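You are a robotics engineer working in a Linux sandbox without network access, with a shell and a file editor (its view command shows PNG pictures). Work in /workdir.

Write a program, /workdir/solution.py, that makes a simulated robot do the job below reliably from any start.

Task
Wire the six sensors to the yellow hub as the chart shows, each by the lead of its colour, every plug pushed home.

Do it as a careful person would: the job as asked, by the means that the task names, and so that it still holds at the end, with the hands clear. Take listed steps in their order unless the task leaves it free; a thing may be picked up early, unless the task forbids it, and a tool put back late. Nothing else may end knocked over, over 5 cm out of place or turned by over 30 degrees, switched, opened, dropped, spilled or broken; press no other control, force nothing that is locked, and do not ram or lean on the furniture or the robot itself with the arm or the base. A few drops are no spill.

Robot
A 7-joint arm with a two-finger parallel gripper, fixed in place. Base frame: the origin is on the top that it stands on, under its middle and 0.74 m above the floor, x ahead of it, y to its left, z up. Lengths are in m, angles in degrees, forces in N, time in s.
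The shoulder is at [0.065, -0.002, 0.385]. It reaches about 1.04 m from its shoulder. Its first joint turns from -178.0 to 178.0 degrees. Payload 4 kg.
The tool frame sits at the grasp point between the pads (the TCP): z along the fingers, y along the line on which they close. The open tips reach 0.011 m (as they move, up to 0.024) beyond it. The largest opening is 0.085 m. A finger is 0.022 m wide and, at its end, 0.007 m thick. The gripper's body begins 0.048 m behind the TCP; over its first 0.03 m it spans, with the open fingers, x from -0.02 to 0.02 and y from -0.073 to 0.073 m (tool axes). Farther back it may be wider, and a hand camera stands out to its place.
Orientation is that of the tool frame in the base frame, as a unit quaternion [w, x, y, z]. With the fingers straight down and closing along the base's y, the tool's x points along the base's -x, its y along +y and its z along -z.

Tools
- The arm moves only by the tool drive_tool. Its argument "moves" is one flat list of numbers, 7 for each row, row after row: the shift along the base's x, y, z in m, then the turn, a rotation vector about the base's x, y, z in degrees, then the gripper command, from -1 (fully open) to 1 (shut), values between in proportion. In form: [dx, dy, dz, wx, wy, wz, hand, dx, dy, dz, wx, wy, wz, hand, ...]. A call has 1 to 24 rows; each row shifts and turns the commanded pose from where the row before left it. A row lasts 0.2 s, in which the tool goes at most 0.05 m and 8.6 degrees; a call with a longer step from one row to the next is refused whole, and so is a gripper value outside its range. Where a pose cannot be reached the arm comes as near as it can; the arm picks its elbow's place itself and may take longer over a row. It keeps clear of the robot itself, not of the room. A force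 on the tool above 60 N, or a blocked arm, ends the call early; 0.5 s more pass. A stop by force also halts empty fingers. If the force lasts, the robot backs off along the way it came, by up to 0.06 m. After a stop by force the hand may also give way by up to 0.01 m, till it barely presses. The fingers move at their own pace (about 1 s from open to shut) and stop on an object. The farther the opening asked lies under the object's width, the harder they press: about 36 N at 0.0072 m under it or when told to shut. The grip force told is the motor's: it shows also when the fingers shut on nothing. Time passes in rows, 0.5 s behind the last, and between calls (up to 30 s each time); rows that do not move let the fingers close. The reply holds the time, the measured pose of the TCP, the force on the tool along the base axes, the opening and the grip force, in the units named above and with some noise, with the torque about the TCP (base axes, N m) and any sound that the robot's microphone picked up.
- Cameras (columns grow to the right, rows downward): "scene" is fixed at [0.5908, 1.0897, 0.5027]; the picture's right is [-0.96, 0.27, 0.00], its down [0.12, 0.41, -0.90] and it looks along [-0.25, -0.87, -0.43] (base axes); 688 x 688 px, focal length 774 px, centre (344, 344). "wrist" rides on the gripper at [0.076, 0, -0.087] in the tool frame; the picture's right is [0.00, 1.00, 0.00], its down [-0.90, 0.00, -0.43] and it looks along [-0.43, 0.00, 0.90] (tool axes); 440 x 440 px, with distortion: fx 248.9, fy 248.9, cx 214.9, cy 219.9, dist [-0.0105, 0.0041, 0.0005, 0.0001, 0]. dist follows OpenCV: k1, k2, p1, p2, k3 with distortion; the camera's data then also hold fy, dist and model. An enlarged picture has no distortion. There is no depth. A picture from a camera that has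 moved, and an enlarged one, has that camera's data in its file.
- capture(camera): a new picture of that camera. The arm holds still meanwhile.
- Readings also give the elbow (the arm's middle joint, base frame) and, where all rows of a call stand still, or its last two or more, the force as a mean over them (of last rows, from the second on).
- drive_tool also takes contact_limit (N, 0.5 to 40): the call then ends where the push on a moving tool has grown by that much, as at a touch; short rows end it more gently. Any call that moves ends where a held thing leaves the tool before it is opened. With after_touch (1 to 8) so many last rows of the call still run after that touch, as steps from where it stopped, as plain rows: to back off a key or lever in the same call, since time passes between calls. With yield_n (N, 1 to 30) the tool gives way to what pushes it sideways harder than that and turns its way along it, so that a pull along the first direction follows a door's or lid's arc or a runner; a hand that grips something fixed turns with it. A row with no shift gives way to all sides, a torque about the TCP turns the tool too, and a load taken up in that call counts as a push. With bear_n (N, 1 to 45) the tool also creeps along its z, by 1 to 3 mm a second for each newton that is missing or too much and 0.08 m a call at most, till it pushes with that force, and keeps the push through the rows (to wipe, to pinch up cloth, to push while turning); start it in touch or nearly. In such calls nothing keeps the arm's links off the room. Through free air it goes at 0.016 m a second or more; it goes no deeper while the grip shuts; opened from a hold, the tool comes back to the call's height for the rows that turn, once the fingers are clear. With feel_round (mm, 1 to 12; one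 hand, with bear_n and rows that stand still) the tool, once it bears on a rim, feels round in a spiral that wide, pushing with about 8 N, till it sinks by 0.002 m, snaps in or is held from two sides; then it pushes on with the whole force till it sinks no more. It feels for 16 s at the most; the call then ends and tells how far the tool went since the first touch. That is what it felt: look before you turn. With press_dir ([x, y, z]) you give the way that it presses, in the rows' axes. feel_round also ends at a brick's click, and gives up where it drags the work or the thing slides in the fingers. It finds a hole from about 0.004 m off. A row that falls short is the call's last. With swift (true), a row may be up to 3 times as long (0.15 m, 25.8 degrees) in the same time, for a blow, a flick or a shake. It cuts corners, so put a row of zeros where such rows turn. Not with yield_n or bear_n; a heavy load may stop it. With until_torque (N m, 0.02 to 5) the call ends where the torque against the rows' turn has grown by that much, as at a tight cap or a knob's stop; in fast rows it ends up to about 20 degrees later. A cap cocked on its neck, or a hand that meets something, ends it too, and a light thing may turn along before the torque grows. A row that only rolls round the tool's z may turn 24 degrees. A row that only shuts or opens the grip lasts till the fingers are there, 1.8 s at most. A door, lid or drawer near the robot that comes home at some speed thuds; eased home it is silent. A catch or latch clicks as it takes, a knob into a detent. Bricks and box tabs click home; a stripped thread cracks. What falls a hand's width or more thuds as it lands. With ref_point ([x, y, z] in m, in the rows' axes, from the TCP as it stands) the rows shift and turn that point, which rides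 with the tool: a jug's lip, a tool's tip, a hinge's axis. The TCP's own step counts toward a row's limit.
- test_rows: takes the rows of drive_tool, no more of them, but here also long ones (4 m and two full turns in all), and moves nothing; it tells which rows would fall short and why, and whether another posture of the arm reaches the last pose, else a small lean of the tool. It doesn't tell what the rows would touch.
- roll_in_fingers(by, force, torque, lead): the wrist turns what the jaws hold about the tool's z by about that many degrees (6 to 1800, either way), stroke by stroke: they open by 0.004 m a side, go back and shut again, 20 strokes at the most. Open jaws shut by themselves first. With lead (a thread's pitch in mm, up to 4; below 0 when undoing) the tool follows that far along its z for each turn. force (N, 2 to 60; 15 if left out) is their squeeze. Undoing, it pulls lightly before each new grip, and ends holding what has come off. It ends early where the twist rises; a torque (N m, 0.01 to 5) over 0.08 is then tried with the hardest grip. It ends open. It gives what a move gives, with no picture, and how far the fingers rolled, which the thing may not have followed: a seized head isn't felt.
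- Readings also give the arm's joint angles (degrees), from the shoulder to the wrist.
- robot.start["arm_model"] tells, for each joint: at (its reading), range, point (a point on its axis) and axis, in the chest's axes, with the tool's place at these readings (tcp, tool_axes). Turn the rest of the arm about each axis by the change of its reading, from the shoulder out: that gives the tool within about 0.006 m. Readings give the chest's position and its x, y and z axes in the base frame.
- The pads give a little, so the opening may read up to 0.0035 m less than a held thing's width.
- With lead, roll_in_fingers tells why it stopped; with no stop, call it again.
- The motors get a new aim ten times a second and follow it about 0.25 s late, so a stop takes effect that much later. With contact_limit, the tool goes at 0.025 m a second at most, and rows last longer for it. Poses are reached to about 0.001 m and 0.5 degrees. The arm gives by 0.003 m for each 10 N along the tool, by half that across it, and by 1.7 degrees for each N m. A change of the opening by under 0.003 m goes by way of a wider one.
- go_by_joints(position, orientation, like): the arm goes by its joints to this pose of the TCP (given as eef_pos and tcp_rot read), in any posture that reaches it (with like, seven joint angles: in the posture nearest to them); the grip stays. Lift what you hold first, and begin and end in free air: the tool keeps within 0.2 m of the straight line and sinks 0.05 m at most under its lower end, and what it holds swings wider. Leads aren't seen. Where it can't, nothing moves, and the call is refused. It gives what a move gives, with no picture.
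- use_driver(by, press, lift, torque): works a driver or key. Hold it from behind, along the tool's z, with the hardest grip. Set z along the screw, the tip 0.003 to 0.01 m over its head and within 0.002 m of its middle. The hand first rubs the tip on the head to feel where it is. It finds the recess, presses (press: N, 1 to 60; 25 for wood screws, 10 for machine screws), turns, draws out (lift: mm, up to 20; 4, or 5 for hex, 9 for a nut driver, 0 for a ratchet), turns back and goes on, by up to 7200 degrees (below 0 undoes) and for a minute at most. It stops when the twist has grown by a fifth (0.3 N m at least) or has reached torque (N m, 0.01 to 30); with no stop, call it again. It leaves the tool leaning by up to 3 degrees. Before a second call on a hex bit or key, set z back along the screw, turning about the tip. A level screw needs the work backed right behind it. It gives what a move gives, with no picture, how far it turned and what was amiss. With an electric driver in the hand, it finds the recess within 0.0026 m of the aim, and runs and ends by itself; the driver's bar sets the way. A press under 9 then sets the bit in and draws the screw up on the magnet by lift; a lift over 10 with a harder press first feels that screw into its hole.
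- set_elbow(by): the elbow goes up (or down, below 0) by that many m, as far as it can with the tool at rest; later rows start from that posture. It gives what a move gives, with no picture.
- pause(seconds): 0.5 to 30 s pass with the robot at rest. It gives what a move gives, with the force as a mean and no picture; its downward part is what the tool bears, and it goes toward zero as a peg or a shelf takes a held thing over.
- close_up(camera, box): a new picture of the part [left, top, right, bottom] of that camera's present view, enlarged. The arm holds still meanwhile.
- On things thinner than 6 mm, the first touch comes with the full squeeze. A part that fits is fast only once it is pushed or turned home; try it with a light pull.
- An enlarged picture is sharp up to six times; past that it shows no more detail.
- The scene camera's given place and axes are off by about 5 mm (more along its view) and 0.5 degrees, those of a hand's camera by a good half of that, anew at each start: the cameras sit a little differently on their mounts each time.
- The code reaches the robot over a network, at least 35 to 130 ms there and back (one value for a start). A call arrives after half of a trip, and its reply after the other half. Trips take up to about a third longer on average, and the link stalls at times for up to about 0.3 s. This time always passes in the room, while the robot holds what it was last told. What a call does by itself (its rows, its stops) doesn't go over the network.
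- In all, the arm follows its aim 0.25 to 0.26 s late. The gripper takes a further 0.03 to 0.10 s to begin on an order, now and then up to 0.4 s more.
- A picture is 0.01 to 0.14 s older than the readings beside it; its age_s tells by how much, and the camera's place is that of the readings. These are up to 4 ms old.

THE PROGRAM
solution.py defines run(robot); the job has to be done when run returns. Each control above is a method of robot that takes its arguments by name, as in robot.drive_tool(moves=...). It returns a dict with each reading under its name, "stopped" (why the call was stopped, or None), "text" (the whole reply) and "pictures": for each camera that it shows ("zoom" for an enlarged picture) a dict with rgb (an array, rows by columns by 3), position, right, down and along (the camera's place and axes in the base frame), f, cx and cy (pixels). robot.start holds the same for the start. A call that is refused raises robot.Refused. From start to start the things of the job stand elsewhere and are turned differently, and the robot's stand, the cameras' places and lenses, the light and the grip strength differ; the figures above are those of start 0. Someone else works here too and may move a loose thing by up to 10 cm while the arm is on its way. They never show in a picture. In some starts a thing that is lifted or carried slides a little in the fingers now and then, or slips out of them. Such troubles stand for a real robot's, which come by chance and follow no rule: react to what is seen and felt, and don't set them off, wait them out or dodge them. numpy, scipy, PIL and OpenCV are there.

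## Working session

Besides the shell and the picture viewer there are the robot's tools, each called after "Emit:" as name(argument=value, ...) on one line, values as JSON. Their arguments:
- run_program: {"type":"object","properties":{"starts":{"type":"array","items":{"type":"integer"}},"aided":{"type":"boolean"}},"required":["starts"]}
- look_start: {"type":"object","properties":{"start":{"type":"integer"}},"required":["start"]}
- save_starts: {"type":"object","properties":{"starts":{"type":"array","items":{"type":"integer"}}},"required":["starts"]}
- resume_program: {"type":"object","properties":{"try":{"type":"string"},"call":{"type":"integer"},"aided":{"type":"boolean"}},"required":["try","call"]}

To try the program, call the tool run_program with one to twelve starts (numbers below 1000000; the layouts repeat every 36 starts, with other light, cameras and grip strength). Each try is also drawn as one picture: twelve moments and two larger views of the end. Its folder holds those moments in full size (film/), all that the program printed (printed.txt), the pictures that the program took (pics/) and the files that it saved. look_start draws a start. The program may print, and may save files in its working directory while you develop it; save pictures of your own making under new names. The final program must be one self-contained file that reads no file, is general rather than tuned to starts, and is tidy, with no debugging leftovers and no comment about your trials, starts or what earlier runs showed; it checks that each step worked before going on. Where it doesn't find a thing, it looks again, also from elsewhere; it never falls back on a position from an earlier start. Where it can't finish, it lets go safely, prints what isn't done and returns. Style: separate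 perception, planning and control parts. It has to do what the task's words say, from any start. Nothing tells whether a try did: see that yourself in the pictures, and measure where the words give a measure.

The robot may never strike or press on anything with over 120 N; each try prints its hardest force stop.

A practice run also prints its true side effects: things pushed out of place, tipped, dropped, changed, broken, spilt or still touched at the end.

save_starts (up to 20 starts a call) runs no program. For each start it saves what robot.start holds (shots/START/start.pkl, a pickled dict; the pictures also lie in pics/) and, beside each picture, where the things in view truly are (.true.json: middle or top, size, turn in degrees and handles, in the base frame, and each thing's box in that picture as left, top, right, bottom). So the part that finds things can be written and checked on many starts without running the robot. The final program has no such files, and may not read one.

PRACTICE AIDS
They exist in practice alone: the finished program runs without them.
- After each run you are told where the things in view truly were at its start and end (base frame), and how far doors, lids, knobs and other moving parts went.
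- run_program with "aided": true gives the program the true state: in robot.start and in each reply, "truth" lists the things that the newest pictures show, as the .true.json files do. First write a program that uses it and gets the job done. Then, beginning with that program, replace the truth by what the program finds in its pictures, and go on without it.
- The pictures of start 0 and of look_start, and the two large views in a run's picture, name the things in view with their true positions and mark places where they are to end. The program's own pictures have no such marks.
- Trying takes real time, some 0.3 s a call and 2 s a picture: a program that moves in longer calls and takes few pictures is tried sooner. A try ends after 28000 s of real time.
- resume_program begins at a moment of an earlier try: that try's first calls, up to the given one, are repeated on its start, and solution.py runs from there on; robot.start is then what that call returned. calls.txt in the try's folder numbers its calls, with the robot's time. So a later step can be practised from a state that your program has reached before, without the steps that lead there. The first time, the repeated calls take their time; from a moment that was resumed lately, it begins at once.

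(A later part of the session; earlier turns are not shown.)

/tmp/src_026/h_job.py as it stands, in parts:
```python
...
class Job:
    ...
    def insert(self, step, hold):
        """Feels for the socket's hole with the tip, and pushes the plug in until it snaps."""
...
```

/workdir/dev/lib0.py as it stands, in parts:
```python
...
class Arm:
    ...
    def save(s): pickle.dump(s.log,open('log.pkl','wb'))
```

Emit:
run_program(starts=[945432,875988,385287,230898,918469,51039,640475,236538,69316,555504,311448,699586])

```text
start 945432: the program ran to its end; ended at 3311 s after 2087 calls; force stops 1, the hardest at 60 N; side effects: none; picture: runs/026_start945432/film.png
truly, at the start (base frame, m): yellow lead middle [0.361, 0.24, 0.003]; yellow plug middle [0.493, 0.395, 0.008], turned 139.0 degrees; yellow plug middle [0.23, 0.084, 0.008], turned 145.0 degrees; green lead middle [0.368, 0.428, 0.003]; green plug middle [0.507, 0.577, 0.008], turned 132.0 degrees; green plug middle [0.209, 0.302, 0.008], turned 112.0 degrees; purple lead middle [0.535, 0.299, 0.003]; purple plug middle [0.685, 0.437, 0.008], turned 122.0 degrees; purple plug middle [0.382, 0.162, 0.008], turned 124.0 degrees; orange lead middle [0.309, 0.326, 0.003]; orange plug middle [0.463, 0.46, 0.008], turned 128.0 degrees; orange plug middle [0.152, 0.194, 0.008], turned 127.0 degrees; blue lead middle [0.353, 0.103, 0.003]; blue plug middle [0.502, 0.242, 0.008], turned 123.0 degrees; blue plug middle [0.205, -0.039, 0.008], turned 127.0 degrees; red lead middle [0.304, 0.173, 0.004]
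truly, at the end (base frame, m): yellow lead middle [0.472, 0.284, 0.036]; yellow plug middle [0.629, 0.354, 0.045], turned -130.0 degrees; yellow plug middle [0.447, 0.172, 0.044], turned 54.0 degrees; green lead middle [0.466, 0.344, 0.039]; green plug middle [0.59, 0.315, 0.045], turned 155.0 degrees; green plug middle [0.502, 0.227, 0.045], turned 53.0 degrees; purple lead middle [0.404, 0.261, 0.019]; purple plug middle [0.551, 0.276, 0.044], turned -58.0 degrees; purple plug middle [0.394, 0.12, 0.045], turned 88.0 degrees; orange lead middle [0.336, 0.176, 0.031]; orange plug middle [0.474, 0.2, 0.045], turned -131.0 degrees; orange plug middle [0.318, 0.043, 0.045], turned 49.0 degrees; blue lead middle [0.33, 0.131, 0.028]; blue plug middle [0.367, 0.093, 0.044], turned -40.0 degrees; blue plug middle [0.279, 0.004, 0.045], turned 47.0 degrees; red lead middle [0.298, 0.117, 0.025]
blue lead: the arm was stopped on its way; looking again
All twelve plugs are home.

start 875988: the program ran to its end; ended at 1757 s after 1069 calls; force stops 0; side effects: none; picture: runs/026_start875988/film.png
truly, at the start (base frame, m): yellow lead middle [0.361, 0.24, 0.003]; yellow plug middle [0.493, 0.395, 0.008], turned 139.0 degrees; yellow plug middle [0.23, 0.084, 0.008], turned 145.0 degrees; green lead middle [0.368, 0.428, 0.003]; green plug middle [0.507, 0.577, 0.008], turned 132.0 degrees; green plug middle [0.209, 0.302, 0.008], turned 112.0 degrees; purple lead middle [0.535, 0.299, 0.003]; purple plug middle [0.685, 0.437, 0.008], turned 122.0 degrees; purple plug middle [0.382, 0.162, 0.008], turned 124.0 degrees; orange lead middle [0.309, 0.326, 0.003]; orange plug middle [0.463, 0.46, 0.008], turned 128.0 degrees; orange plug middle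 [0.152, 0.194, 0.008], turned 127.0 degrees; blue lead middle [0.353, 0.103, 0.003]; blue plug middle [0.502, 0.242, 0.008], turned 123.0 degrees; blue plug middle [0.205, -0.039, 0.008], turned 127.0 degrees; red lead middle [0.304, 0.173, 0.004]
truly, at the end (base frame, m): yellow lead middle [0.5, 0.326, 0.036]; yellow plug middle [0.629, 0.354, 0.044], turned -21.0 degrees; yellow plug middle [0.448, 0.173, 0.045], turned -136.0 degrees; green lead middle [0.471, 0.347, 0.027]; green plug middle [0.59, 0.315, 0.045], turned 150.0 degrees; green plug middle [0.502, 0.227, 0.045], turned -151.0 degrees; purple lead middle [0.402, 0.261, 0.021]; purple plug middle [0.55, 0.276, 0.044], turned -77.0 degrees; purple plug middle [0.394, 0.119, 0.045], turned 46.0 degrees; orange lead middle [0.332, 0.193, 0.032]; orange plug middle [0.475, 0.2, 0.045], turned -34.0 degrees; orange plug middle [0.318, 0.043, 0.045], turned -136.0 degrees; blue lead middle [0.249, 0.123, 0.022]; blue plug middle [0.367, 0.092, 0.045], turned -136.0 degrees; blue plug middle [0.279, 0.004, 0.045], turned 46.0 degrees; red lead middle [0.268, 0.117, 0.032]
All twelve plugs are home.

start 385287: the program ran to its end; ended at 1130 s after 646 calls; force stops 0; side effects: none; picture: runs/026_start385287/film.png
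truly, at the start (base frame, m): yellow lead middle [0.469, 0.322, 0.003]; yellow plug middle [0.669, 0.281, 0.008], turned 66.0 degrees; yellow plug middle [0.269, 0.366, 0.008], turned 66.0 degrees; green lead middle [0.556, 0.373, 0.003]; green plug middle [0.76, 0.385, 0.008], turned 90.0 degrees; green plug middle [0.352, 0.364, 0.008], turned 89.0 degrees; purple lead middle [0.503, 0.178, 0.003]; purple plug middle [0.705, 0.149, 0.008], turned 83.0 degrees; purple plug middle [0.301, 0.209, 0.008], turned 82.0 degrees; orange lead middle [0.287, 0.309, 0.006]; orange plug middle [0.46, 0.398, 0.008], turned -45.0 degrees; orange plug middle [0.086, 0.291, 0.008], turned 93.0 degrees; blue lead middle [0.371, 0.14, 0.003]; blue plug middle [0.571, 0.11, 0.008], turned 63.0 degrees; blue plug middle [0.167, 0.136, 0.008], turned 87.0 degrees; red lead middle [0.407, 0.244, 0.003]
truly, at the end (base frame, m): yellow lead middle [0.622, 0.191, 0.029]; yellow plug middle [0.745, 0.106, 0.045], turned -151.0 degrees; yellow plug middle [0.489, 0.106, 0.045], turned 89.0 degrees; green lead middle [0.628, 0.212, 0.025]; green plug middle [0.69, 0.106, 0.045], turned -3.0 degrees; green plug middle [0.565, 0.106, 0.045], turned 143.0 degrees; purple lead middle [0.516, 0.197, 0.024]; purple plug middle [0.635, 0.106, 0.045], turned -161.0 degrees; purple plug middle [0.413, 0.106, 0.045], turned -140.0 degrees; orange lead middle [0.415, 0.203, 0.034]; orange plug middle [0.527, 0.106, 0.046], turned 178.0 degrees; orange plug middle [0.305, 0.106, 0.045], turned 179.0 degrees; blue lead middle [0.345, 0.197, 0.028]; blue plug middle [0.375, 0.106, 0.045], turned 180.0 degrees; blue plug middle [0.25, 0.106, 0.045], turned -3.0 degrees; red lead middle [0.322,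 0.193, 0.032]
All twelve plugs are home.

start 230898: the program ran to its end; ended at 989 s after 587 calls; force stops 0; side effects: none; picture: runs/026_start230898/film.png
truly, at the start (base frame, m): yellow lead middle [0.474, 0.308, 0.003]; yellow plug middle [0.678, 0.313, 0.008], turned 87.0 degrees; yellow plug middle [0.269, 0.306, 0.008], turned 87.0 degrees; green lead middle [0.587, 0.415, 0.003]; green plug middle [0.79, 0.422, 0.008], turned 91.0 degrees; green plug middle [0.386, 0.445, 0.008], turned 70.0 degrees; purple lead middle [0.553, 0.258, 0.003]; purple plug middle [0.756, 0.281, 0.008], turned 92.0 degrees; purple plug middle [0.349, 0.239, 0.008], turned 92.0 degrees; orange lead middle [0.352, 0.386, 0.003]; orange plug middle [0.553, 0.349, 0.008], turned 78.0 degrees; orange plug middle [0.152, 0.426, 0.008], turned 78.0 degrees; blue lead middle [0.355, 0.199, 0.003]; blue plug middle [0.559, 0.18, 0.008], turned 80.0 degrees; blue plug middle [0.152, 0.22, 0.008], turned 80.0 degrees; red lead middle [0.363, 0.259, 0.003]
truly, at the end (base frame, m): yellow lead middle [0.617, 0.242, 0.028]; yellow plug middle [0.745, 0.156, 0.045], turned 54.0 degrees; yellow plug middle [0.489, 0.156, 0.045], turned 5.0 degrees; green lead middle [0.622, 0.261, 0.024]; green plug middle [0.69, 0.156, 0.045], turned -80.0 degrees; green plug middle [0.565, 0.156, 0.045], turned 179.0 degrees; purple lead middle [0.518, 0.248, 0.023]; purple plug middle [0.635, 0.156, 0.045], turned 11.0 degrees; purple plug middle [0.413, 0.156, 0.045], turned -180.0 degrees; orange lead middle [0.416, 0.251, 0.031]; orange plug middle [0.527, 0.156, 0.045], turned -14.0 degrees; orange plug middle [0.305, 0.156, 0.045], turned 145.0 degrees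; blue lead middle [0.346, 0.246, 0.027]; blue plug middle [0.375, 0.156, 0.045], turned -2.0 degrees; blue plug middle [0.25, 0.156, 0.045], turned -1.0 degrees; red lead middle [0.323, 0.244, 0.032]
All twelve plugs are home.

start 918469: the program ran to its end; ended at 1121 s after 689 calls; force stops 0; side effects: none; picture: runs/026_start918469/film.png
truly, at the start (base frame, m): yellow lead middle [0.554, -0.202, 0.003]; yellow plug middle [0.692, -0.353, 0.008], turned 36.0 degrees; yellow plug middle [0.396, -0.075, 0.008], turned 57.0 degrees; green lead middle [0.637, -0.139, 0.003]; green plug middle [0.765, -0.299, 0.008], turned 35.0 degrees; green plug middle [0.512, 0.023, 0.008], turned 34.0 degrees; purple lead middle [0.481, -0.263, 0.004]; purple plug middle [0.651, -0.375, 0.008], turned 55.0 degrees; purple plug middle [0.313, -0.147, 0.008], turned 53.0 degrees; orange lead middle [0.528, -0.113, 0.003]; orange plug middle [0.688, -0.24, 0.008], turned 38.0 degrees; orange plug middle [0.369, 0.016, 0.008], turned 39.0 degrees; blue lead middle [0.453, -0.244, 0.003]; blue plug middle [0.584, -0.399, 0.008], turned 51.0 degrees; blue plug middle [0.328, -0.084, 0.008], turned 51.0 degrees; red lead middle [0.459, -0.152, 0.003]
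truly, at the end (base frame, m): yellow lead middle [0.608, -0.335, 0.031]; yellow plug middle [0.637, -0.487, 0.045], turned -39.0 degrees; yellow plug middle [0.456, -0.307, 0.045], turned 117.0 degrees; green lead middle [0.63, -0.33, 0.028]; green plug middle [0.598, -0.449, 0.045], turned -43.0 degrees; green plug middle [0.51, -0.36, 0.045], turned -174.0 degrees; purple lead middle [0.548, -0.265, 0.024]; purple plug middle [0.559, -0.41, 0.045], turned 135.0 degrees; purple plug middle [0.402, -0.253, 0.045], turned 135.0 degrees; orange lead middle [0.471, -0.188, 0.025]; orange plug middle [0.483, -0.333, 0.045], turned 138.0 degrees; orange plug middle [0.326, -0.177, 0.045], turned 126.0 degrees; blue lead middle [0.404, -0.118, 0.021]; blue plug middle [0.375, -0.226, 0.045], turned -46.0 degrees; blue plug middle [0.286, -0.137, 0.044], turned -19.0 degrees; red lead middle [0.399, -0.127, 0.033]
All twelve plugs are home.

start 51039: the program ran to its end; ended at 957 s after 561 calls; force stops 0; side effects: none; picture: runs/026_start51039/film.png
truly, at the start (base frame, m): yellow lead middle [0.526, 0.421, 0.003]; yellow plug middle [0.729, 0.393, 0.008], turned 71.0 degrees; yellow plug middle [0.327, 0.465, 0.008], turned 63.0 degrees; green lead middle [0.56, 0.49, 0.003]; green plug middle [0.764, 0.476, 0.008], turned 82.0 degrees; green plug middle [0.356, 0.507, 0.008], turned 82.0 degrees; purple lead middle [0.505, 0.322, 0.003]; purple plug middle [0.708, 0.35, 0.008], turned 91.0 degrees; purple plug middle [0.302, 0.3, 0.008], turned 88.0 degrees; orange lead middle [0.49, 0.475, 0.003]; orange plug middle [0.694, 0.464, 0.008], turned 83.0 degrees; orange plug middle [0.285, 0.489, 0.008], turned 83.0 degrees; blue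 lead middle [0.364, 0.293, 0.003]; blue plug middle [0.567, 0.317, 0.008], turned 92.0 degrees; blue plug middle [0.16, 0.272, 0.008], turned 92.0 degrees; red lead middle [0.382, 0.424, 0.003]
truly, at the end (base frame, m): yellow lead middle [0.617, 0.342, 0.028]; yellow plug middle [0.745, 0.256, 0.045], turned 1.0 degrees; yellow plug middle [0.489, 0.256, 0.045], turned -16.0 degrees; green lead middle [0.627, 0.362, 0.024]; green plug middle [0.69, 0.256, 0.045], turned 22.0 degrees; green plug middle [0.565, 0.256, 0.045], turned -167.0 degrees; purple lead middle [0.516, 0.346, 0.021]; purple plug middle [0.635, 0.256, 0.045], turned 14.0 degrees; purple plug middle [0.413, 0.256, 0.045], turned -166.0 degrees; orange lead middle [0.415, 0.351, 0.03]; orange plug middle [0.527, 0.256, 0.045], turned 137.0 degrees; orange plug middle [0.305, 0.256, 0.045], turned 147.0 degrees; blue lead middle [0.344, 0.347, 0.026]; blue plug middle [0.375, 0.256, 0.045], turned 78.0 degrees; blue plug middle [0.25, 0.256, 0.045], turned -3.0 degrees; red lead middle [0.322, 0.344, 0.03]
All twelve plugs are home.

start 640475: the program ran to its end; ended at 1157 s after 694 calls; force stops 0; side effects: none; picture: runs/026_start640475/film.png
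truly, at the start (base frame, m): yellow lead middle [0.683, 0.31, 0.003]; yellow plug middle [0.887, 0.302, 0.008], turned 85.0 degrees; yellow plug middle [0.478, 0.321, 0.008], turned 85.0 degrees; green lead middle [0.533, 0.391, 0.003]; green plug middle [0.737, 0.401, 0.008], turned 89.0 degrees; green plug middle [0.328, 0.384, 0.008], turned 88.0 degrees; purple lead middle [0.672, 0.175, 0.003]; purple plug middle [0.876, 0.179, 0.008], turned 86.0 degrees; purple plug middle [0.469, 0.157, 0.008], turned 99.0 degrees; orange lead middle [0.436, 0.405, 0.003]; orange plug middle [0.639, 0.426, 0.008], turned 92.0 degrees; orange plug middle [0.232, 0.387, 0.008], turned 92.0 degrees; blue lead middle [0.532, 0.253, 0.003]; blue plug middle [0.732, 0.295, 0.008], turned 96.0 degrees; blue plug middle [0.331, 0.213, 0.008], turned 97.0 degrees; red lead middle [0.412, 0.187, 0.003]
truly, at the end (base frame, m): yellow lead middle [0.666, 0.243, 0.028]; yellow plug middle [0.795, 0.156, 0.045], turned -179.0 degrees; yellow plug middle [0.539, 0.156, 0.045], turned 19.0 degrees; green lead middle [0.678, 0.262, 0.025]; green plug middle [0.74, 0.156, 0.045], turned -3.0 degrees; green plug middle [0.615, 0.156, 0.045], turned -146.0 degrees; purple lead middle [0.559, 0.246, 0.025]; purple plug middle [0.685, 0.156, 0.045], turned -180.0 degrees; purple plug middle [0.463, 0.156, 0.045], turned 170.0 degrees; orange lead middle [0.466, 0.251, 0.03]; orange plug middle [0.577, 0.156, 0.045], turned -153.0 degrees; orange plug middle [0.355, 0.156, 0.046], turned -87.0 degrees; blue lead middle [0.388, 0.249, 0.022]; blue plug middle [0.425, 0.156, 0.045], turned 180.0 degrees; blue plug middle [0.3, 0.156, 0.045], turned -25.0 degrees; red lead middle [0.372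, 0.241, 0.025]
All twelve plugs are home.

start 236538: the program ran to its end; ended at 1252 s after 745 calls; force stops 0; side effects: none; picture: runs/026_start236538/film.png
truly, at the start (base frame, m): yellow lead middle [0.626, 0.426, 0.003]; yellow plug middle [0.831, 0.432, 0.008], turned 87.0 degrees; yellow plug middle [0.422, 0.424, 0.008], turned 88.0 degrees; green lead middle [0.539, 0.522, 0.003]; green plug middle [0.744, 0.532, 0.008], turned 89.0 degrees; green plug middle [0.335, 0.515, 0.008], turned 88.0 degrees; purple lead middle [0.638, 0.259, 0.003]; purple plug middle [0.842, 0.242, 0.008], turned 78.0 degrees; purple plug middle [0.434, 0.276, 0.008], turned 82.0 degrees; orange lead middle [0.301, 0.43, 0.003]; orange plug middle [0.503, 0.462, 0.008], turned 95.0 degrees; orange plug middle [0.098, 0.4, 0.008], turned 95.0 degrees; blue lead middle [0.302, 0.271, 0.003]; blue plug middle [0.505, 0.295, 0.008], turned 104.0 degrees; blue plug middle [0.099, 0.249, 0.008], turned 100.0 degrees; red lead middle [0.458, 0.328, 0.003]
truly, at the end (base frame, m): yellow lead middle [0.613, 0.342, 0.029]; yellow plug middle [0.745, 0.256, 0.045], turned 1.0 degrees; yellow plug middle [0.489, 0.256, 0.045], turned 85.0 degrees; green lead middle [0.626, 0.362, 0.025]; green plug middle [0.69, 0.256, 0.045], turned 177.0 degrees; green plug middle [0.565, 0.256, 0.045], turned 170.0 degrees; purple lead middle [0.522, 0.35, 0.025]; purple plug middle [0.635, 0.256, 0.045], turned 180.0 degrees; purple plug middle [0.413, 0.256, 0.045], turned 32.0 degrees; orange lead middle [0.415, 0.351, 0.029]; orange plug middle [0.527, 0.256, 0.045], turned -135.0 degrees; orange plug middle [0.305, 0.256, 0.045], turned -146.0 degrees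; blue lead middle [0.311, 0.361, 0.023]; blue plug middle [0.375, 0.256, 0.045], turned 104.0 degrees; blue plug middle [0.25, 0.256, 0.045], turned 1.0 degrees; red lead middle [0.325, 0.342, 0.025]
All twelve plugs are home.

start 69316: the program ran to its end; ended at 1117 s after 700 calls; force stops 0; side effects: none; picture: runs/026_start69316/film.png
truly, at the start (base frame, m): yellow lead middle [0.531, 0.408, 0.003]; yellow plug middle [0.735, 0.401, 0.008], turned 81.0 degrees; yellow plug middle [0.327, 0.406, 0.008], turned 89.0 degrees; green lead middle [0.515, 0.466, 0.005]; green plug middle [0.719, 0.472, 0.008], turned 82.0 degrees; green plug middle [0.316, 0.426, 0.008], turned 115.0 degrees; purple lead middle [0.646, 0.315, 0.003]; purple plug middle [0.847, 0.275, 0.008], turned 75.0 degrees; purple plug middle [0.446, 0.358, 0.008], turned 75.0 degrees; orange lead middle [0.421, 0.475, 0.003]; orange plug middle [0.624, 0.453, 0.008], turned 73.0 degrees; orange plug middle [0.218, 0.498, 0.008], turned 77.0 degrees; blue lead middle [0.552, 0.288, 0.003]; blue plug middle [0.755, 0.266, 0.008], turned 78.0 degrees; blue plug middle [0.349, 0.313, 0.008], turned 79.0 degrees; red lead middle [0.362, 0.337, 0.003]
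truly, at the end (base frame, m): yellow lead middle [0.668, 0.342, 0.026]; yellow plug middle [0.795, 0.256, 0.045], turned 1.0 degrees; yellow plug middle [0.539, 0.256, 0.045], turned 16.0 degrees; green lead middle [0.655, 0.345, 0.03]; green plug middle [0.74, 0.256, 0.045], turned 1.0 degrees; green plug middle [0.615, 0.256, 0.045], turned -71.0 degrees; purple lead middle [0.572, 0.349, 0.021]; purple plug middle [0.685, 0.256, 0.045], turned 105.0 degrees; purple plug middle [0.463, 0.256, 0.045], turned 167.0 degrees; orange lead middle [0.496, 0.322, 0.036]; orange plug middle [0.577, 0.256, 0.045], turned -179.0 degrees; orange plug middle [0.355, 0.256, 0.045], turned 99.0 degrees; blue lead middle [0.364, 0.361, 0.022]; blue plug middle [0.425, 0.256, 0.044], turned -178.0 degrees; blue plug middle [0.3, 0.256, 0.045], turned 152.0 degrees; red lead middle [0.373, 0.341, 0.024]
All twelve plugs are home.

start 555504: the program ran to its end; ended at 1530 s after 863 calls; force stops 0; side effects: none; picture: runs/026_start555504/film.png
truly, at the start (base frame, m): yellow lead middle [0.556, 0.413, 0.003]; yellow plug middle [0.76, 0.408, 0.008], turned 85.0 degrees; yellow plug middle [0.351, 0.421, 0.008], turned 85.0 degrees; green lead middle [0.537, 0.492, 0.003]; green plug middle [0.741, 0.488, 0.008], turned 85.0 degrees; green plug middle [0.332, 0.5, 0.008], turned 84.0 degrees; purple lead middle [0.68, 0.322, 0.004]; purple plug middle [0.88, 0.286, 0.008], turned 81.0 degrees; purple plug middle [0.484, 0.377, 0.008], turned 167.0 degrees; orange lead middle [0.408, 0.467, 0.003]; orange plug middle [0.612, 0.449, 0.008], turned 81.0 degrees; orange plug middle [0.205, 0.488, 0.008], turned 81.0 degrees; blue lead middle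 [0.547, 0.319, 0.008]; blue plug middle [0.747, 0.343, 0.008], turned -80.0 degrees; blue plug middle [0.348, 0.351, 0.008], turned 73.0 degrees; red lead middle [0.489, 0.337, 0.003]
truly, at the end (base frame, m): yellow lead middle [0.663, 0.344, 0.029]; yellow plug middle [0.795, 0.256, 0.045], turned -179.0 degrees; yellow plug middle [0.539, 0.256, 0.045], turned 156.0 degrees; green lead middle [0.678, 0.362, 0.025]; green plug middle [0.74, 0.256, 0.045], turned 2.0 degrees; green plug middle [0.615, 0.256, 0.045], turned -66.0 degrees; purple lead middle [0.572, 0.349, 0.021]; purple plug middle [0.685, 0.256, 0.045], turned -179.0 degrees; purple plug middle [0.463, 0.256, 0.045], turned -46.0 degrees; orange lead middle [0.467, 0.349, 0.022]; orange plug middle [0.577, 0.256, 0.045], turned -55.0 degrees; orange plug middle [0.355, 0.256, 0.045], turned -79.0 degrees; blue lead middle [0.327, 0.308, 0.024]; blue plug middle [0.425, 0.256, 0.046], turned 178.0 degrees; blue plug middle [0.3, 0.256, 0.045], turned 180.0 degrees; red lead middle [0.383, 0.336, 0.024]
All twelve plugs are home.

start 311448: the program ran to its end; ended at 1245 s after 782 calls; force stops 0; side effects: none; picture: runs/026_start311448/film.png
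truly, at the start (base frame, m): yellow lead middle [0.621, 0.177, 0.003]; yellow plug middle [0.825, 0.171, 0.008], turned 84.0 degrees; yellow plug middle [0.416, 0.186, 0.008], turned 85.0 degrees; green lead middle [0.675, 0.224, 0.003]; green plug middle [0.879, 0.21, 0.008], turned 91.0 degrees; green plug middle [0.472, 0.232, 0.008], turned -86.0 degrees; purple lead middle [0.642, 0.076, 0.003]; purple plug middle [0.846, 0.058, 0.008], turned 82.0 degrees; purple plug middle [0.439, 0.096, 0.008], turned 83.0 degrees; orange lead middle [0.512, 0.232, 0.003]; orange plug middle [0.711, 0.187, 0.008], turned 66.0 degrees; orange plug middle [0.312, 0.272, 0.008], turned 75.0 degrees; blue lead middle [0.496, 0.064, 0.003]; blue plug middle [0.7, 0.05, 0.008], turned 76.0 degrees; blue plug middle [0.292, 0.071, 0.008], turned 85.0 degrees; red lead middle [0.471, 0.139, 0.003]
truly, at the end (base frame, m): yellow lead middle [0.667, 0.092, 0.027]; yellow plug middle [0.795, 0.006, 0.045], turned 3.0 degrees; yellow plug middle [0.539, 0.006, 0.045], turned 30.0 degrees; green lead middle [0.678, 0.111, 0.024]; green plug middle [0.74, 0.006, 0.045], turned -164.0 degrees; green plug middle [0.615, 0.006, 0.045], turned -162.0 degrees; purple lead middle [0.566, 0.097, 0.022]; purple plug middle [0.685, 0.006, 0.045], turned -98.0 degrees; purple plug middle [0.463, 0.006, 0.045], turned 165.0 degrees; orange lead middle [0.464, 0.101, 0.03]; orange plug middle [0.577, 0.006, 0.045], turned -46.0 degrees; orange plug middle [0.355, 0.006, 0.045], turned 10.0 degrees; blue lead middle [0.396, 0.097, 0.026]; blue plug middle [0.425, 0.006, 0.045], turned -117.0 degrees; blue plug middle [0.3, 0.006, 0.045], turned 3.0 degrees; red lead middle [0.372, 0.093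, 0.03]
All twelve plugs are home.

start 699586: the program ran to its end; ended at 1098 s after 659 calls; force stops 0; side effects: none; picture: runs/026_start699586/film.png
truly, at the start (base frame, m): yellow lead middle [0.635, 0.267, 0.003]; yellow plug middle [0.84, 0.268, 0.008], turned 86.0 degrees; yellow plug middle [0.431, 0.27, 0.008], turned 86.0 degrees; green lead middle [0.668, 0.357, 0.003]; green plug middle [0.873, 0.352, 0.008], turned 85.0 degrees; green plug middle [0.464, 0.365, 0.008], turned 84.0 degrees; purple lead middle [0.518, 0.15, 0.003]; purple plug middle [0.722, 0.167, 0.008], turned 87.0 degrees; purple plug middle [0.314, 0.132, 0.008], turned 87.0 degrees; orange lead middle [0.407, 0.337, 0.003]; orange plug middle [0.61, 0.317, 0.008], turned 80.0 degrees; orange plug middle [0.203, 0.359, 0.008], turned 81.0 degrees; blue lead middle [0.426, 0.111, 0.003]; blue plug middle [0.631, 0.112, 0.008], turned 74.0 degrees; blue plug middle [0.222, 0.115, 0.008], turned 77.0 degrees; red lead middle [0.34, 0.174, 0.005]
truly, at the end (base frame, m): yellow lead middle [0.667, 0.192, 0.028]; yellow plug middle [0.795, 0.106, 0.045], turned 1.0 degrees; yellow plug middle [0.539, 0.106, 0.045], turned 49.0 degrees; green lead middle [0.672, 0.212, 0.024]; green plug middle [0.74, 0.106, 0.045], turned -9.0 degrees; green plug middle [0.615, 0.106, 0.045], turned 7.0 degrees; purple lead middle [0.562, 0.196, 0.023]; purple plug middle [0.685, 0.106, 0.046], turned 128.0 degrees; purple plug middle [0.463, 0.106, 0.045], turned 4.0 degrees; orange lead middle [0.466, 0.201, 0.03]; orange plug middle [0.577, 0.106, 0.045], turned 21.0 degrees; orange plug middle [0.355, 0.106, 0.045], turned 130.0 degrees; blue lead middle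 [0.39, 0.198, 0.022]; blue plug middle [0.425, 0.106, 0.045], turned 37.0 degrees; blue plug middle [0.3, 0.106, 0.045], turned 1.0 degrees; red lead middle [0.373, 0.195, 0.034]
All twelve plugs are home.
```

View /workdir/runs/026_start945432/film.png

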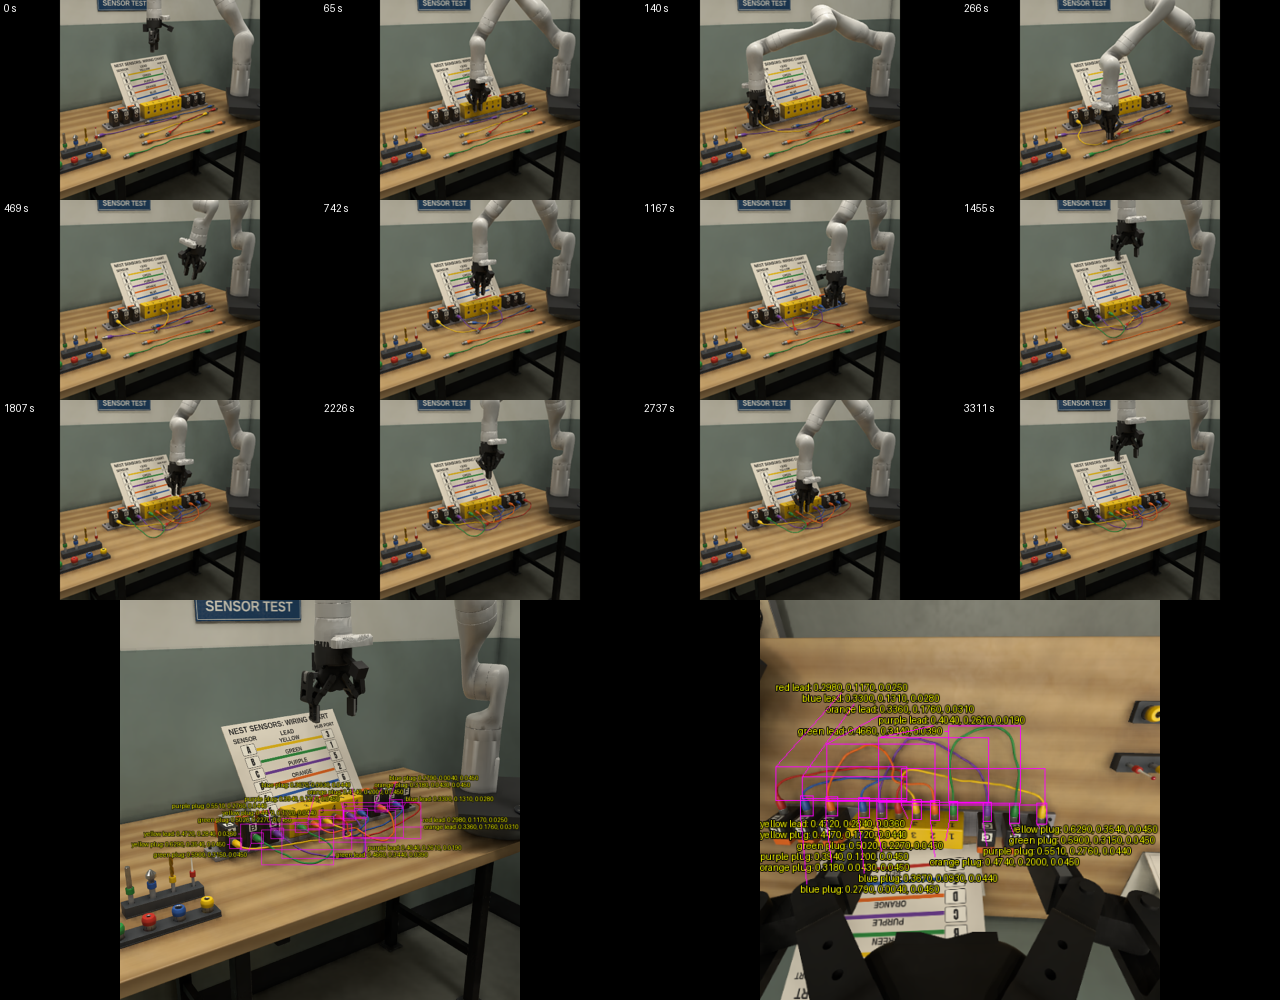

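```bash
cd /workdir; python3 - <<'E'
import re
C=[l.split() for l in open('runs/026_start945432/calls.txt')]
s=''.join({'drive_tool':'d','close_up':'Z','set_elbow':'e','capture':'c','go_by_joints':'J'}[c[3]] for c in C)
# split at surveys
pat=re.compile(r'(?:d+e?J?ZZZ){4}')
last=0
for k,m in enumerate(pat.finditer(s)):
    first=s.index('ZZZ',m.start())
    print(k,last+1,C[last][1],s[last:first], '| survey', 'J' if 'J' in m.group() else '')
    last=m.end()
print(last,s[last:])
E
```

```text
0 1 1.0 dJcdcdcdcdcdcdcddcdcdcd | survey 
1 39 59.6 dZdZdddddddd | survey 
2 66 110.0 dZdZdddddddZdddddddddddddd | survey 
3 107 187.0 dZdZddddddddddddd | survey 
4 139 251.5 dZdZdddddddddddddd | survey 
5 172 311.0 dZdZdddddddZddddddddddeJ | survey J
6 212 383.2 dZdZddddddddddddd | survey 
7 244 439.5 dZdZddddddddddddd | survey 
8 276 496.8 dZdZddddddZddddddddddddde | survey 
9 317 565.5 dZdZddddddddddddd | survey 
10 349 622.8 dZdZdddddddddZdddddddd | survey 
11 386 685.6 dZdZdddddddddddddd | survey 
12 420 741.8 dZdZddddddddde | survey 
13 450 793.5 dZdZddddddddZdddddZdddddddddeJ | survey J
14 496 879.6 dZdZdddddddddd | survey 
15 525 930.9 dZdZddddddddd | survey 
16 553 982.6 dZdZdddddddddd | survey 
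17 582 1036.2 dZdZdddddddddZdddddddddd | survey 
18 621 1105.2 dZdZdddddddddde | survey 
19 652 1166.8 dZdZddddddddZdddddddde | survey 
20 690 1236.5 dZdZdddddddd | survey 
21 717 1281.0 dZdZdddddddddZdddddddde | survey 
22 755 1350.2 dZdZdddddddddZdddddddddddd | survey 
23 796 1422.3 dZdZdddddddd | survey 
24 823 1468.5 dZdZddddddZddddddddd | survey 
25 858 1537.2 dZdZddddddddddddd | survey 
26 890 1594.5 dZdZddddddddZdddddddddddde | survey 
27 932 1660.5 dZdZdddddddd | survey 
28 959 1704.3 dZdZddddddddddddddddd | survey 
29 995 1761.2 dZdZdddddddddde | survey 
30 1026 1807.0 dZdZdddddddddddddddddd | survey 
31 1063 1862.0 dZdZdddddddZddddddddd | survey 
32 1099 1918.2 dZdZddddddddZdddddddZdddZddddddddZdddddde | survey 
33 1156 1996.9 dZdZddddddZdddddddZdddddddde | survey 
34 1200 2063.3 dZdZdddddddddde | survey 
35 1231 2107.5 dZdZdddddddddde | survey 
36 1262 2152.9 dZdZdddddddddd | survey 
37 1292 2199.6 dZdZdddddddddde | survey 
38 1323 2245.3 dZdZdddddddddddddddde | survey 
39 1360 2302.0 dZdZdddddddddddddddd | survey 
40 1396 2357.0 dZdZddddddddde | survey 
41 1426 2400.2 dZdZdddddddddddddddde | survey 
42 1464 2461.1 dZdZdddddddddddd | survey 
43 1495 2514.7 dZdZdddddddZdddddddddddd | survey 
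44 1534 2578.2 dZdZddddddddddddddd | survey 
45 1568 2630.4 dZdZddddddddddZdddddddddd | survey 
46 1608 2689.9 dZdZdddddddd | survey 
47 1635 2731.3 dZdZddddddddd | survey 
48 1663 2776.2 dZdZdddddddddZdddddZdddddddddddddeJ | survey J
49 1714 2856.6 dZdZdddddddddddde | survey 
50 1747 2910.9 dZdZddddddddZdddddddddddd | survey 
51 1787 2969.1 d | survey 
52 1803 2978.9 d | survey 
53 1819 2989.4 ddZdZdddddddddddddd | survey 
54 1853 3037.7 dZdZdddddddddddddde | survey 
55 1888 3083.6 dZdZddddddddddddd | survey 
56 1921 3128.4 d | survey 
57 1937 3138.3 d | survey 
58 1953 3148.7 ddZdZddddddddddddddd | survey 
59 1988 3199.9 dZdZddddddddddde | survey 
60 2021 3244.6 dZdZddddddddddddde | survey 
61 2055 3291.8 d | survey 
62 2071 3301.6 d | survey 
2086 d
```

```bash
cd /workdir; cat > dev/steps.py <<'E'
# steps.py RUN : montage of the second close-up of every step of a try made without the tail
import re,sys,glob,os,json
from PIL import Image,ImageDraw
R='runs/'+sys.argv[1]
C=[l.split() for l in open(R+'/calls.txt')]
s=''.join({'drive_tool':'d','close_up':'Z','set_elbow':'e','capture':'c','go_by_joints':'J'}[c[3]] for c in C)
Z=sorted(glob.glob(R+'/pics/*_zoom.png'),key=lambda f:int(os.path.basename(f).split('_')[0]))
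zi=[i for i,c in enumerate(s) if c=='Z']; assert len(zi)==len(Z)
at=dict(zip(zi,Z))
if __name__=='__main__':
    ms=list(re.finditer('dZdZd',s)); W=160; n=11
    im=Image.new('RGB',(W*n,W*((len(ms)+n-1)//n)))
    for k,m in enumerate(ms):
        a=Image.open(at[m.start()+3]).convert('RGB'); a.thumbnail((W,W)); ImageDraw.Draw(a).text((3,3),str(m.start()+1),fill=(255,255,255))
        im.paste(a,((k%n)*W,(k//n)*W))
    im.save('v/a.jpg',quality=85)
E
python3 dev/steps.py 026_start945432
```

```text
(no output)
```

View /workdir/v/a.jpg

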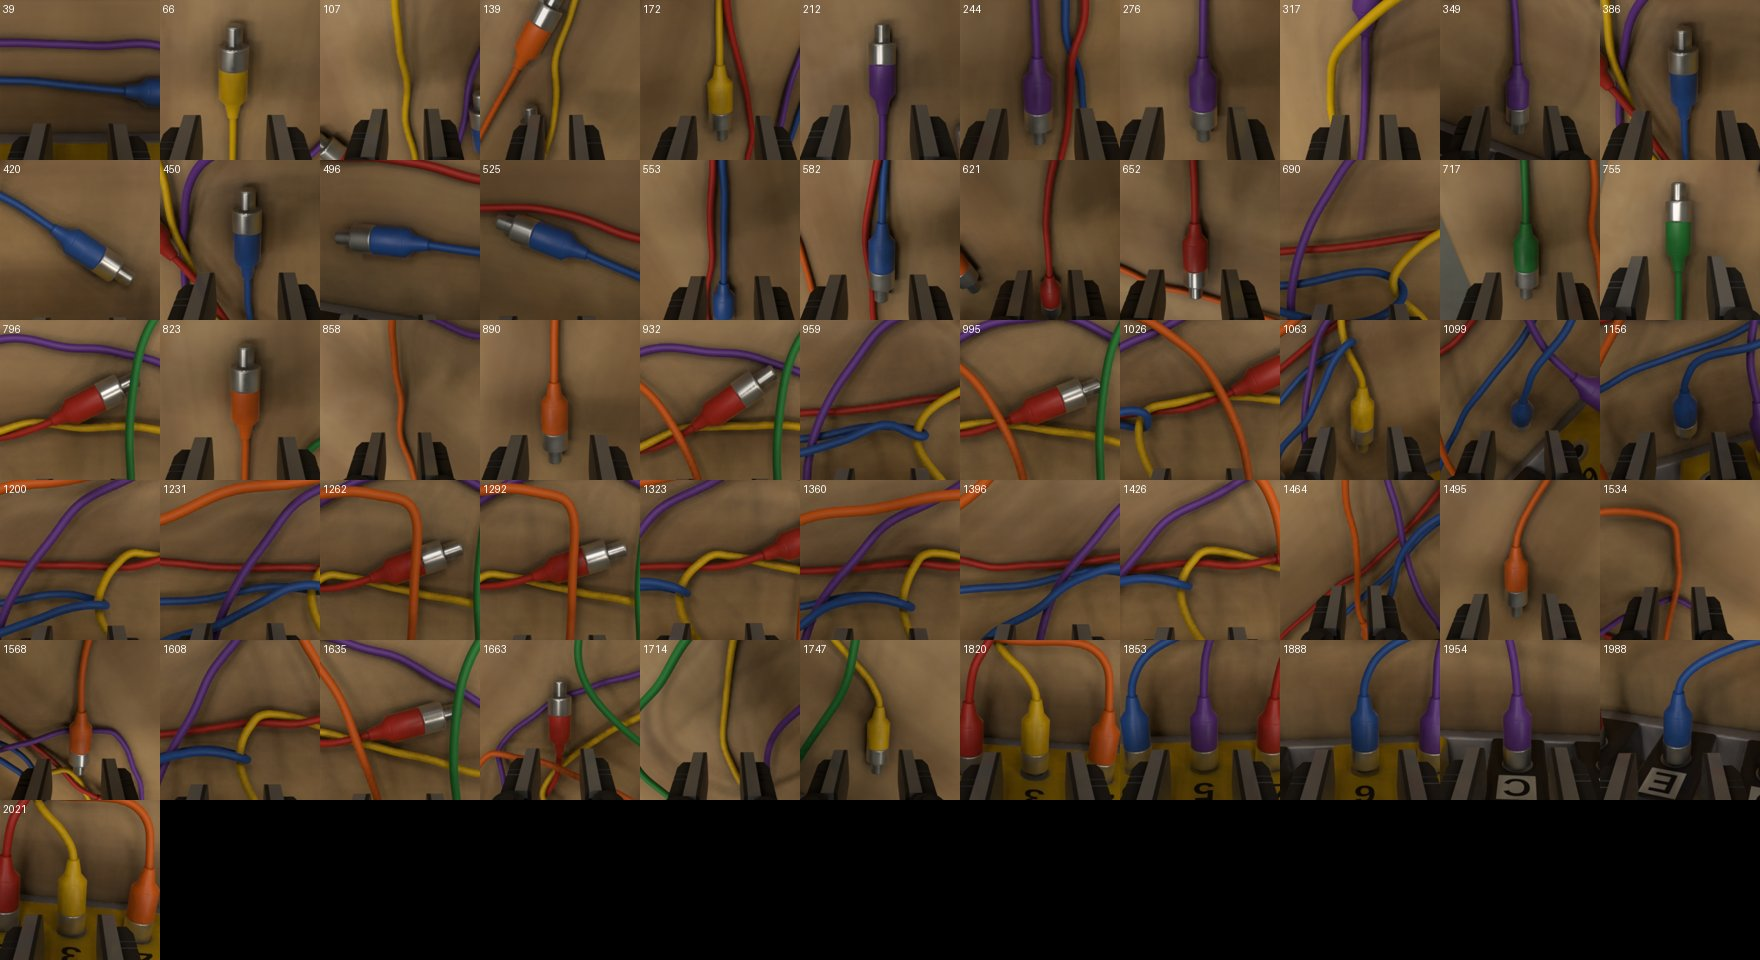

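```bash
cd /workdir; cp solution.py /tmp/solution_026.py; sed -n 1076,1140p runs/026_start945432/calls.txt | tr '\n' ';' | sed 's/drive_tool/d/g; s/close_up/Z/g'; echo; python3 - <<'E'
import sys; sys.argv=['x','026_start945432']; sys.path.insert(0,'dev')
import steps as T, json
from PIL import Image,ImageDraw
ks=[i for i in T.at if 1098<=i<1140][:6]
W=330; im=Image.new('RGB',(W*6,W))
for n,i in enumerate(ks):
    a=Image.open(T.at[i]).convert('RGB'); a.thumbnail((W,W)); ImageDraw.Draw(a).text((3,3),str(i+1),fill=(255,255,255)); im.paste(a,(n*W,0))
    print(i+1,json.load(open(T.at[i][:-3]+'json')))
im.save('v/a.jpg',quality=88)
E
cat > solution.py <<'E'
def run(robot):
    print(robot.start['text'][:700])
E
```

```text
1076 1884.3 s d;1077 1886.1 s d;1078 1888.0 s d;1079 1889.0 s d;1080 1889.9 s d;1081 1892.1 s d;1082 1899.0 s d;1083 1900.7 s d;1084 1900.8 s Z;1085 1900.9 s Z;1086 1901.1 s Z;1087 1903.3 s d;1088 1903.3 s Z;1089 1903.5 s Z;1090 1903.6 s Z;1091 1906.0 s d;1092 1906.0 s Z;1093 1906.2 s Z;1094 1906.3 s Z;1095 1909.2 s d;1096 1909.2 s Z;1097 1909.3 s Z;1098 1909.5 s Z;1099 1918.2 s d;1100 1918.2 s Z;1101 1923.5 s d;1102 1923.6 s Z;1103 1925.4 s d;1104 1926.2 s d;1105 1927.7 s d;1106 1928.5 s d;1107 1929.2 s d;1108 1930.0 s d;1109 1931.5 s d;1110 1939.5 s d;1111 1939.5 s Z;1112 1941.1 s d;1113 1941.8 s d;1114 1942.6 s d;1115 1943.4 s d;1116 1944.1 s d;1117 1945.9 s d;1118 1947.5 s d;1119 1947.5 s Z;1120 1949.1 s d;1121 1950.8 s d;1122 1952.4 s d;1123 1952.4 s Z;1124 1954.2 s d;1125 1954.9 s d;1126 1955.7 s d;1127 1956.5 s d;1128 1957.2 s d;1129 1958.0 s d;1130 1959.8 s d;1131 1961.4 s d;1132 1961.4 s Z;1133 1963.3 s d;1134 1964.7 s d;1135 1965.6 s d;1136 1967.9 s d;1137 1976.1 s d;1138 1980.0 s d;1139 1980.8 s set_elbow;1140 1980.9 s Z;
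1100 {'position': [0.3004, 0.2156, 0.2262], 'right': [0.9849, -0.1236, 0.1212], 'down': [-0.17, -0.8204, 0.546], 'along': [0.0319, -0.5583, -0.829], 'f': 833.3, 'cx': 117.0, 'cy': 359.2, 'age_s': 0.073}
1102 {'position': [0.3393, 0.2033, 0.1619], 'right': [0.985, -0.1238, 0.1208], 'down': [-0.17, -0.8206, 0.5457], 'along': [0.0317, -0.5579, -0.8293], 'f': 691.2, 'cx': 233.6, 'cy': 250.3, 'age_s': 0.082}
1111 {'position': [0.2513, 0.2098, 0.0648], 'right': [0.7058, 0.7084, 0.0034], 'down': [0.2371, -0.2409, 0.9412], 'along': [0.6675, -0.6635, -0.338], 'f': 1477.8, 'cx': 254.9, 'cy': -6.5, 'age_s': 0.071}
1119 {'position': [0.2538, 0.2042, 0.0766], 'right': [0.71, 0.7042, 0.0033], 'down': [0.2958, -0.3025, 0.9061], 'along': [0.6391, -0.6423, -0.4231], 'f': 1477.8, 'cx': 254.9, 'cy': -6.5, 'age_s': 0.069}
1123 {'position': [0.255, 0.2023, 0.0866], 'right': [0.7098, 0.7044, 0.0023], 'down': [0.3397, -0.3453, 0.8749], 'along': [0.6171, -0.6201, -0.4844], 'f': 1477.8, 'cx': 254.9, 'cy': -12.5, 'age_s': 0.089}
1132 {'position': [0.2609, 0.1946, 0.0846], 'right': [0.7115, 0.7027, 0.0021], 'down': [0.3663, -0.3734, 0.8523], 'along': [0.5997, -0.6056, -0.5231], 'f': 1477.8, 'cx': 260.9, 'cy': -12.5, 'age_s': 0.099}
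```

View /workdir/v/a.jpg

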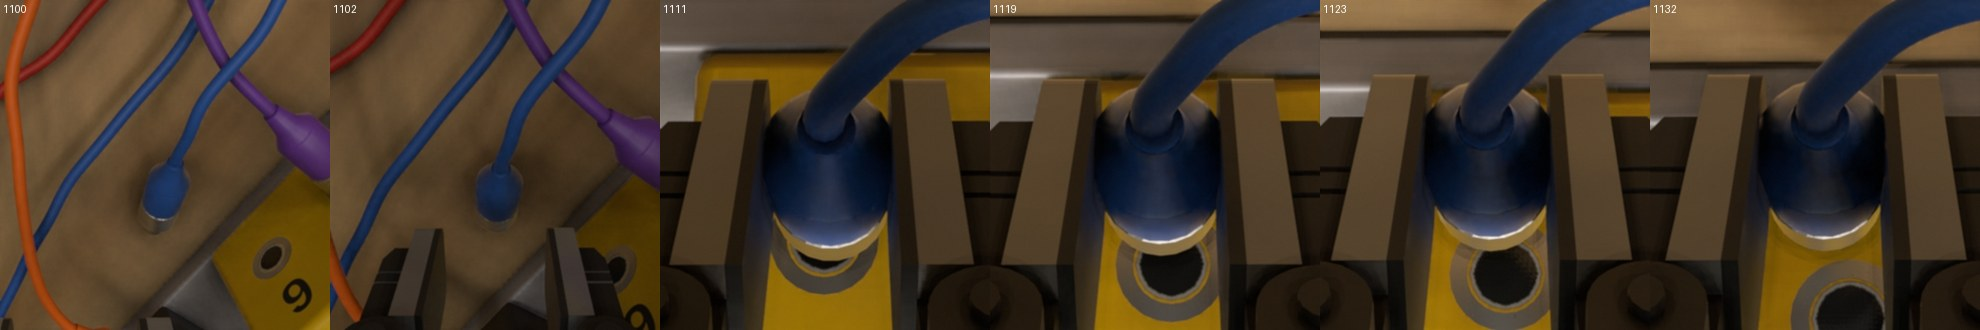

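Emit:
resume_program(try="026_start945432", call=1130)

```text
start 945432: the program ran to its end; ended at 1960 s after 0 calls; force stops 0; side effects: sw blue e is still touched; picture: runs/027_start945432/film.png
truly, at the start (base frame, m): yellow lead middle [0.361, 0.24, 0.003]; yellow plug middle [0.493, 0.395, 0.008], turned 139.0 degrees; yellow plug middle [0.23, 0.084, 0.008], turned 145.0 degrees; green lead middle [0.368, 0.428, 0.003]; green plug middle [0.507, 0.577, 0.008], turned 132.0 degrees; green plug middle [0.209, 0.302, 0.008], turned 112.0 degrees; purple lead middle [0.535, 0.299, 0.003]; purple plug middle [0.685, 0.437, 0.008], turned 122.0 degrees; purple plug middle [0.382, 0.162, 0.008], turned 124.0 degrees; orange lead middle [0.309, 0.326, 0.003]; orange plug middle [0.463, 0.46, 0.008], turned 128.0 degrees; orange plug middle [0.152, 0.194, 0.008], turned 127.0 degrees; blue lead middle [0.353, 0.103, 0.003]; blue plug middle [0.502, 0.242, 0.008], turned 123.0 degrees; blue plug middle [0.205, -0.039, 0.008], turned 127.0 degrees; red lead middle [0.304, 0.173, 0.004]
truly, at the end (base frame, m): yellow lead middle [0.472, 0.286, 0.028]; yellow plug middle [0.627, 0.354, 0.045], turned -131.0 degrees; yellow plug middle [0.448, 0.173, 0.045], turned 45.0 degrees; green lead middle [0.47, 0.345, 0.028]; green plug middle [0.59, 0.315, 0.046], turned 138.0 degrees; green plug middle [0.502, 0.227, 0.045], turned 33.0 degrees; purple lead middle [0.41, 0.267, 0.02]; purple plug middle [0.551, 0.276, 0.045], turned -66.0 degrees; purple plug middle [0.394, 0.12, 0.045], turned 39.0 degrees; orange lead middle [0.349, 0.202, 0.038]; orange plug middle [0.475, 0.2, 0.046], turned 127.0 degrees; orange plug middle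 [0.318, 0.044, 0.045], turned 37.0 degrees; blue lead middle [0.331, 0.134, 0.03]; blue plug middle [0.36, 0.1, 0.036], turned -148.0 degrees; blue plug middle [0.279, 0.006, 0.045], turned 43.0 degrees; red lead middle [0.283, 0.118, 0.012]
t: 1959.8
eef_pos: [0.3491, 0.1099, 0.0532]
tcp_rot: [0.246, 0.364, 0.893, -0.098]
force: [-28.9, 24.1, 3.4]
mean force: [-29.85, 23.11, 3.5]
torque: [0.43, 0.53, -0.1]
width: 0.0156
gripper_force: 38.8
joint angles: [80.3, 62.5, 39.3, 137.7, 31.6, -8.0, 47.2]
elbow: [0.1292, 0.3694, 0.5774]
joints allow a turn about the tool's z of: [330.0, -180.0]
chest position: [-0.0, 0.0001, 0.3846]
chest axes: [[1.0, 0.0, 0.0], [0.0, 1.0, 0.0], [0.0, 0.0, 1.0]]
```

Emit:
resume_program(try="022_start34776", call=504)

```text
start 34776: the program ran to its end; ended at 886 s after 0 calls; force stops 1, the hardest at 60 N; side effects: none; picture: runs/028_start34776/film.png
truly, at the start (base frame, m): yellow lead middle [0.361, 0.24, 0.003]; yellow plug middle [0.493, 0.395, 0.008], turned 139.0 degrees; yellow plug middle [0.23, 0.084, 0.008], turned 145.0 degrees; green lead middle [0.368, 0.428, 0.003]; green plug middle [0.507, 0.577, 0.008], turned 132.0 degrees; green plug middle [0.209, 0.302, 0.008], turned 112.0 degrees; purple lead middle [0.535, 0.299, 0.003]; purple plug middle [0.685, 0.437, 0.008], turned 122.0 degrees; purple plug middle [0.382, 0.162, 0.008], turned 124.0 degrees; orange lead middle [0.309, 0.326, 0.003]; orange plug middle [0.463, 0.46, 0.008], turned 128.0 degrees; orange plug middle [0.152, 0.194, 0.008], turned 127.0 degrees; blue lead middle [0.353, 0.103, 0.003]; blue plug middle [0.502, 0.242, 0.008], turned 123.0 degrees; blue plug middle [0.205, -0.039, 0.008], turned 127.0 degrees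; red lead middle [0.304, 0.173, 0.004]
truly, at the end (base frame, m): yellow lead middle [0.482, 0.327, 0.026]; yellow plug middle [0.629, 0.354, 0.045], turned -8.0 degrees; yellow plug middle [0.448, 0.173, 0.045], turned -127.0 degrees; green lead middle [0.368, 0.428, 0.003]; green plug middle [0.507, 0.577, 0.008], turned 132.0 degrees; green plug middle [0.209, 0.302, 0.008], turned 112.0 degrees; purple lead middle [0.466, 0.344, 0.004]; purple plug middle [0.657, 0.418, 0.008], turned 106.0 degrees; purple plug middle [0.284, 0.254, 0.008], turned 143.0 degrees; orange lead middle [0.308, 0.325, 0.003]; orange plug middle [0.457, 0.466, 0.008], turned 128.0 degrees; orange plug middle [0.152, 0.194, 0.008], turned 127.0 degrees; blue lead middle [0.231, 0.134, 0.015]; blue plug middle [0.363, 0.165, 0.008], turned 152.0 degrees; blue plug middle [0.278, 0.004, 0.044], turned 53.0 degrees; red lead middle [0.389, 0.304, 0.004]
t: 886.0
eef_pos: [0.4104, 0.1128, 0.2605]
tcp_rot: [-0.096, 0.228, 0.968, 0.025]
force: [0.8, -0.4, -0.4]
torque: [-0.01, -0.03, -0.02]
width: 0.0459
gripper_force: 0.1
joint angles: [15.8, 24.4, 5.9, 106.2, -11.1, 59.1, 149.7]
elbow: [0.2275, 0.0423, 0.7698]
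joints allow a turn about the tool's z of: [360.0, -110.0]
chest position: [0.0002, -0.0, 0.3848]
chest axes: [[1.0, 0.0, 0.0], [0.0, 1.0, 0.0], [0.0, 0.0, 1.0]]
stops so far: 1, the hardest at 60 N
```

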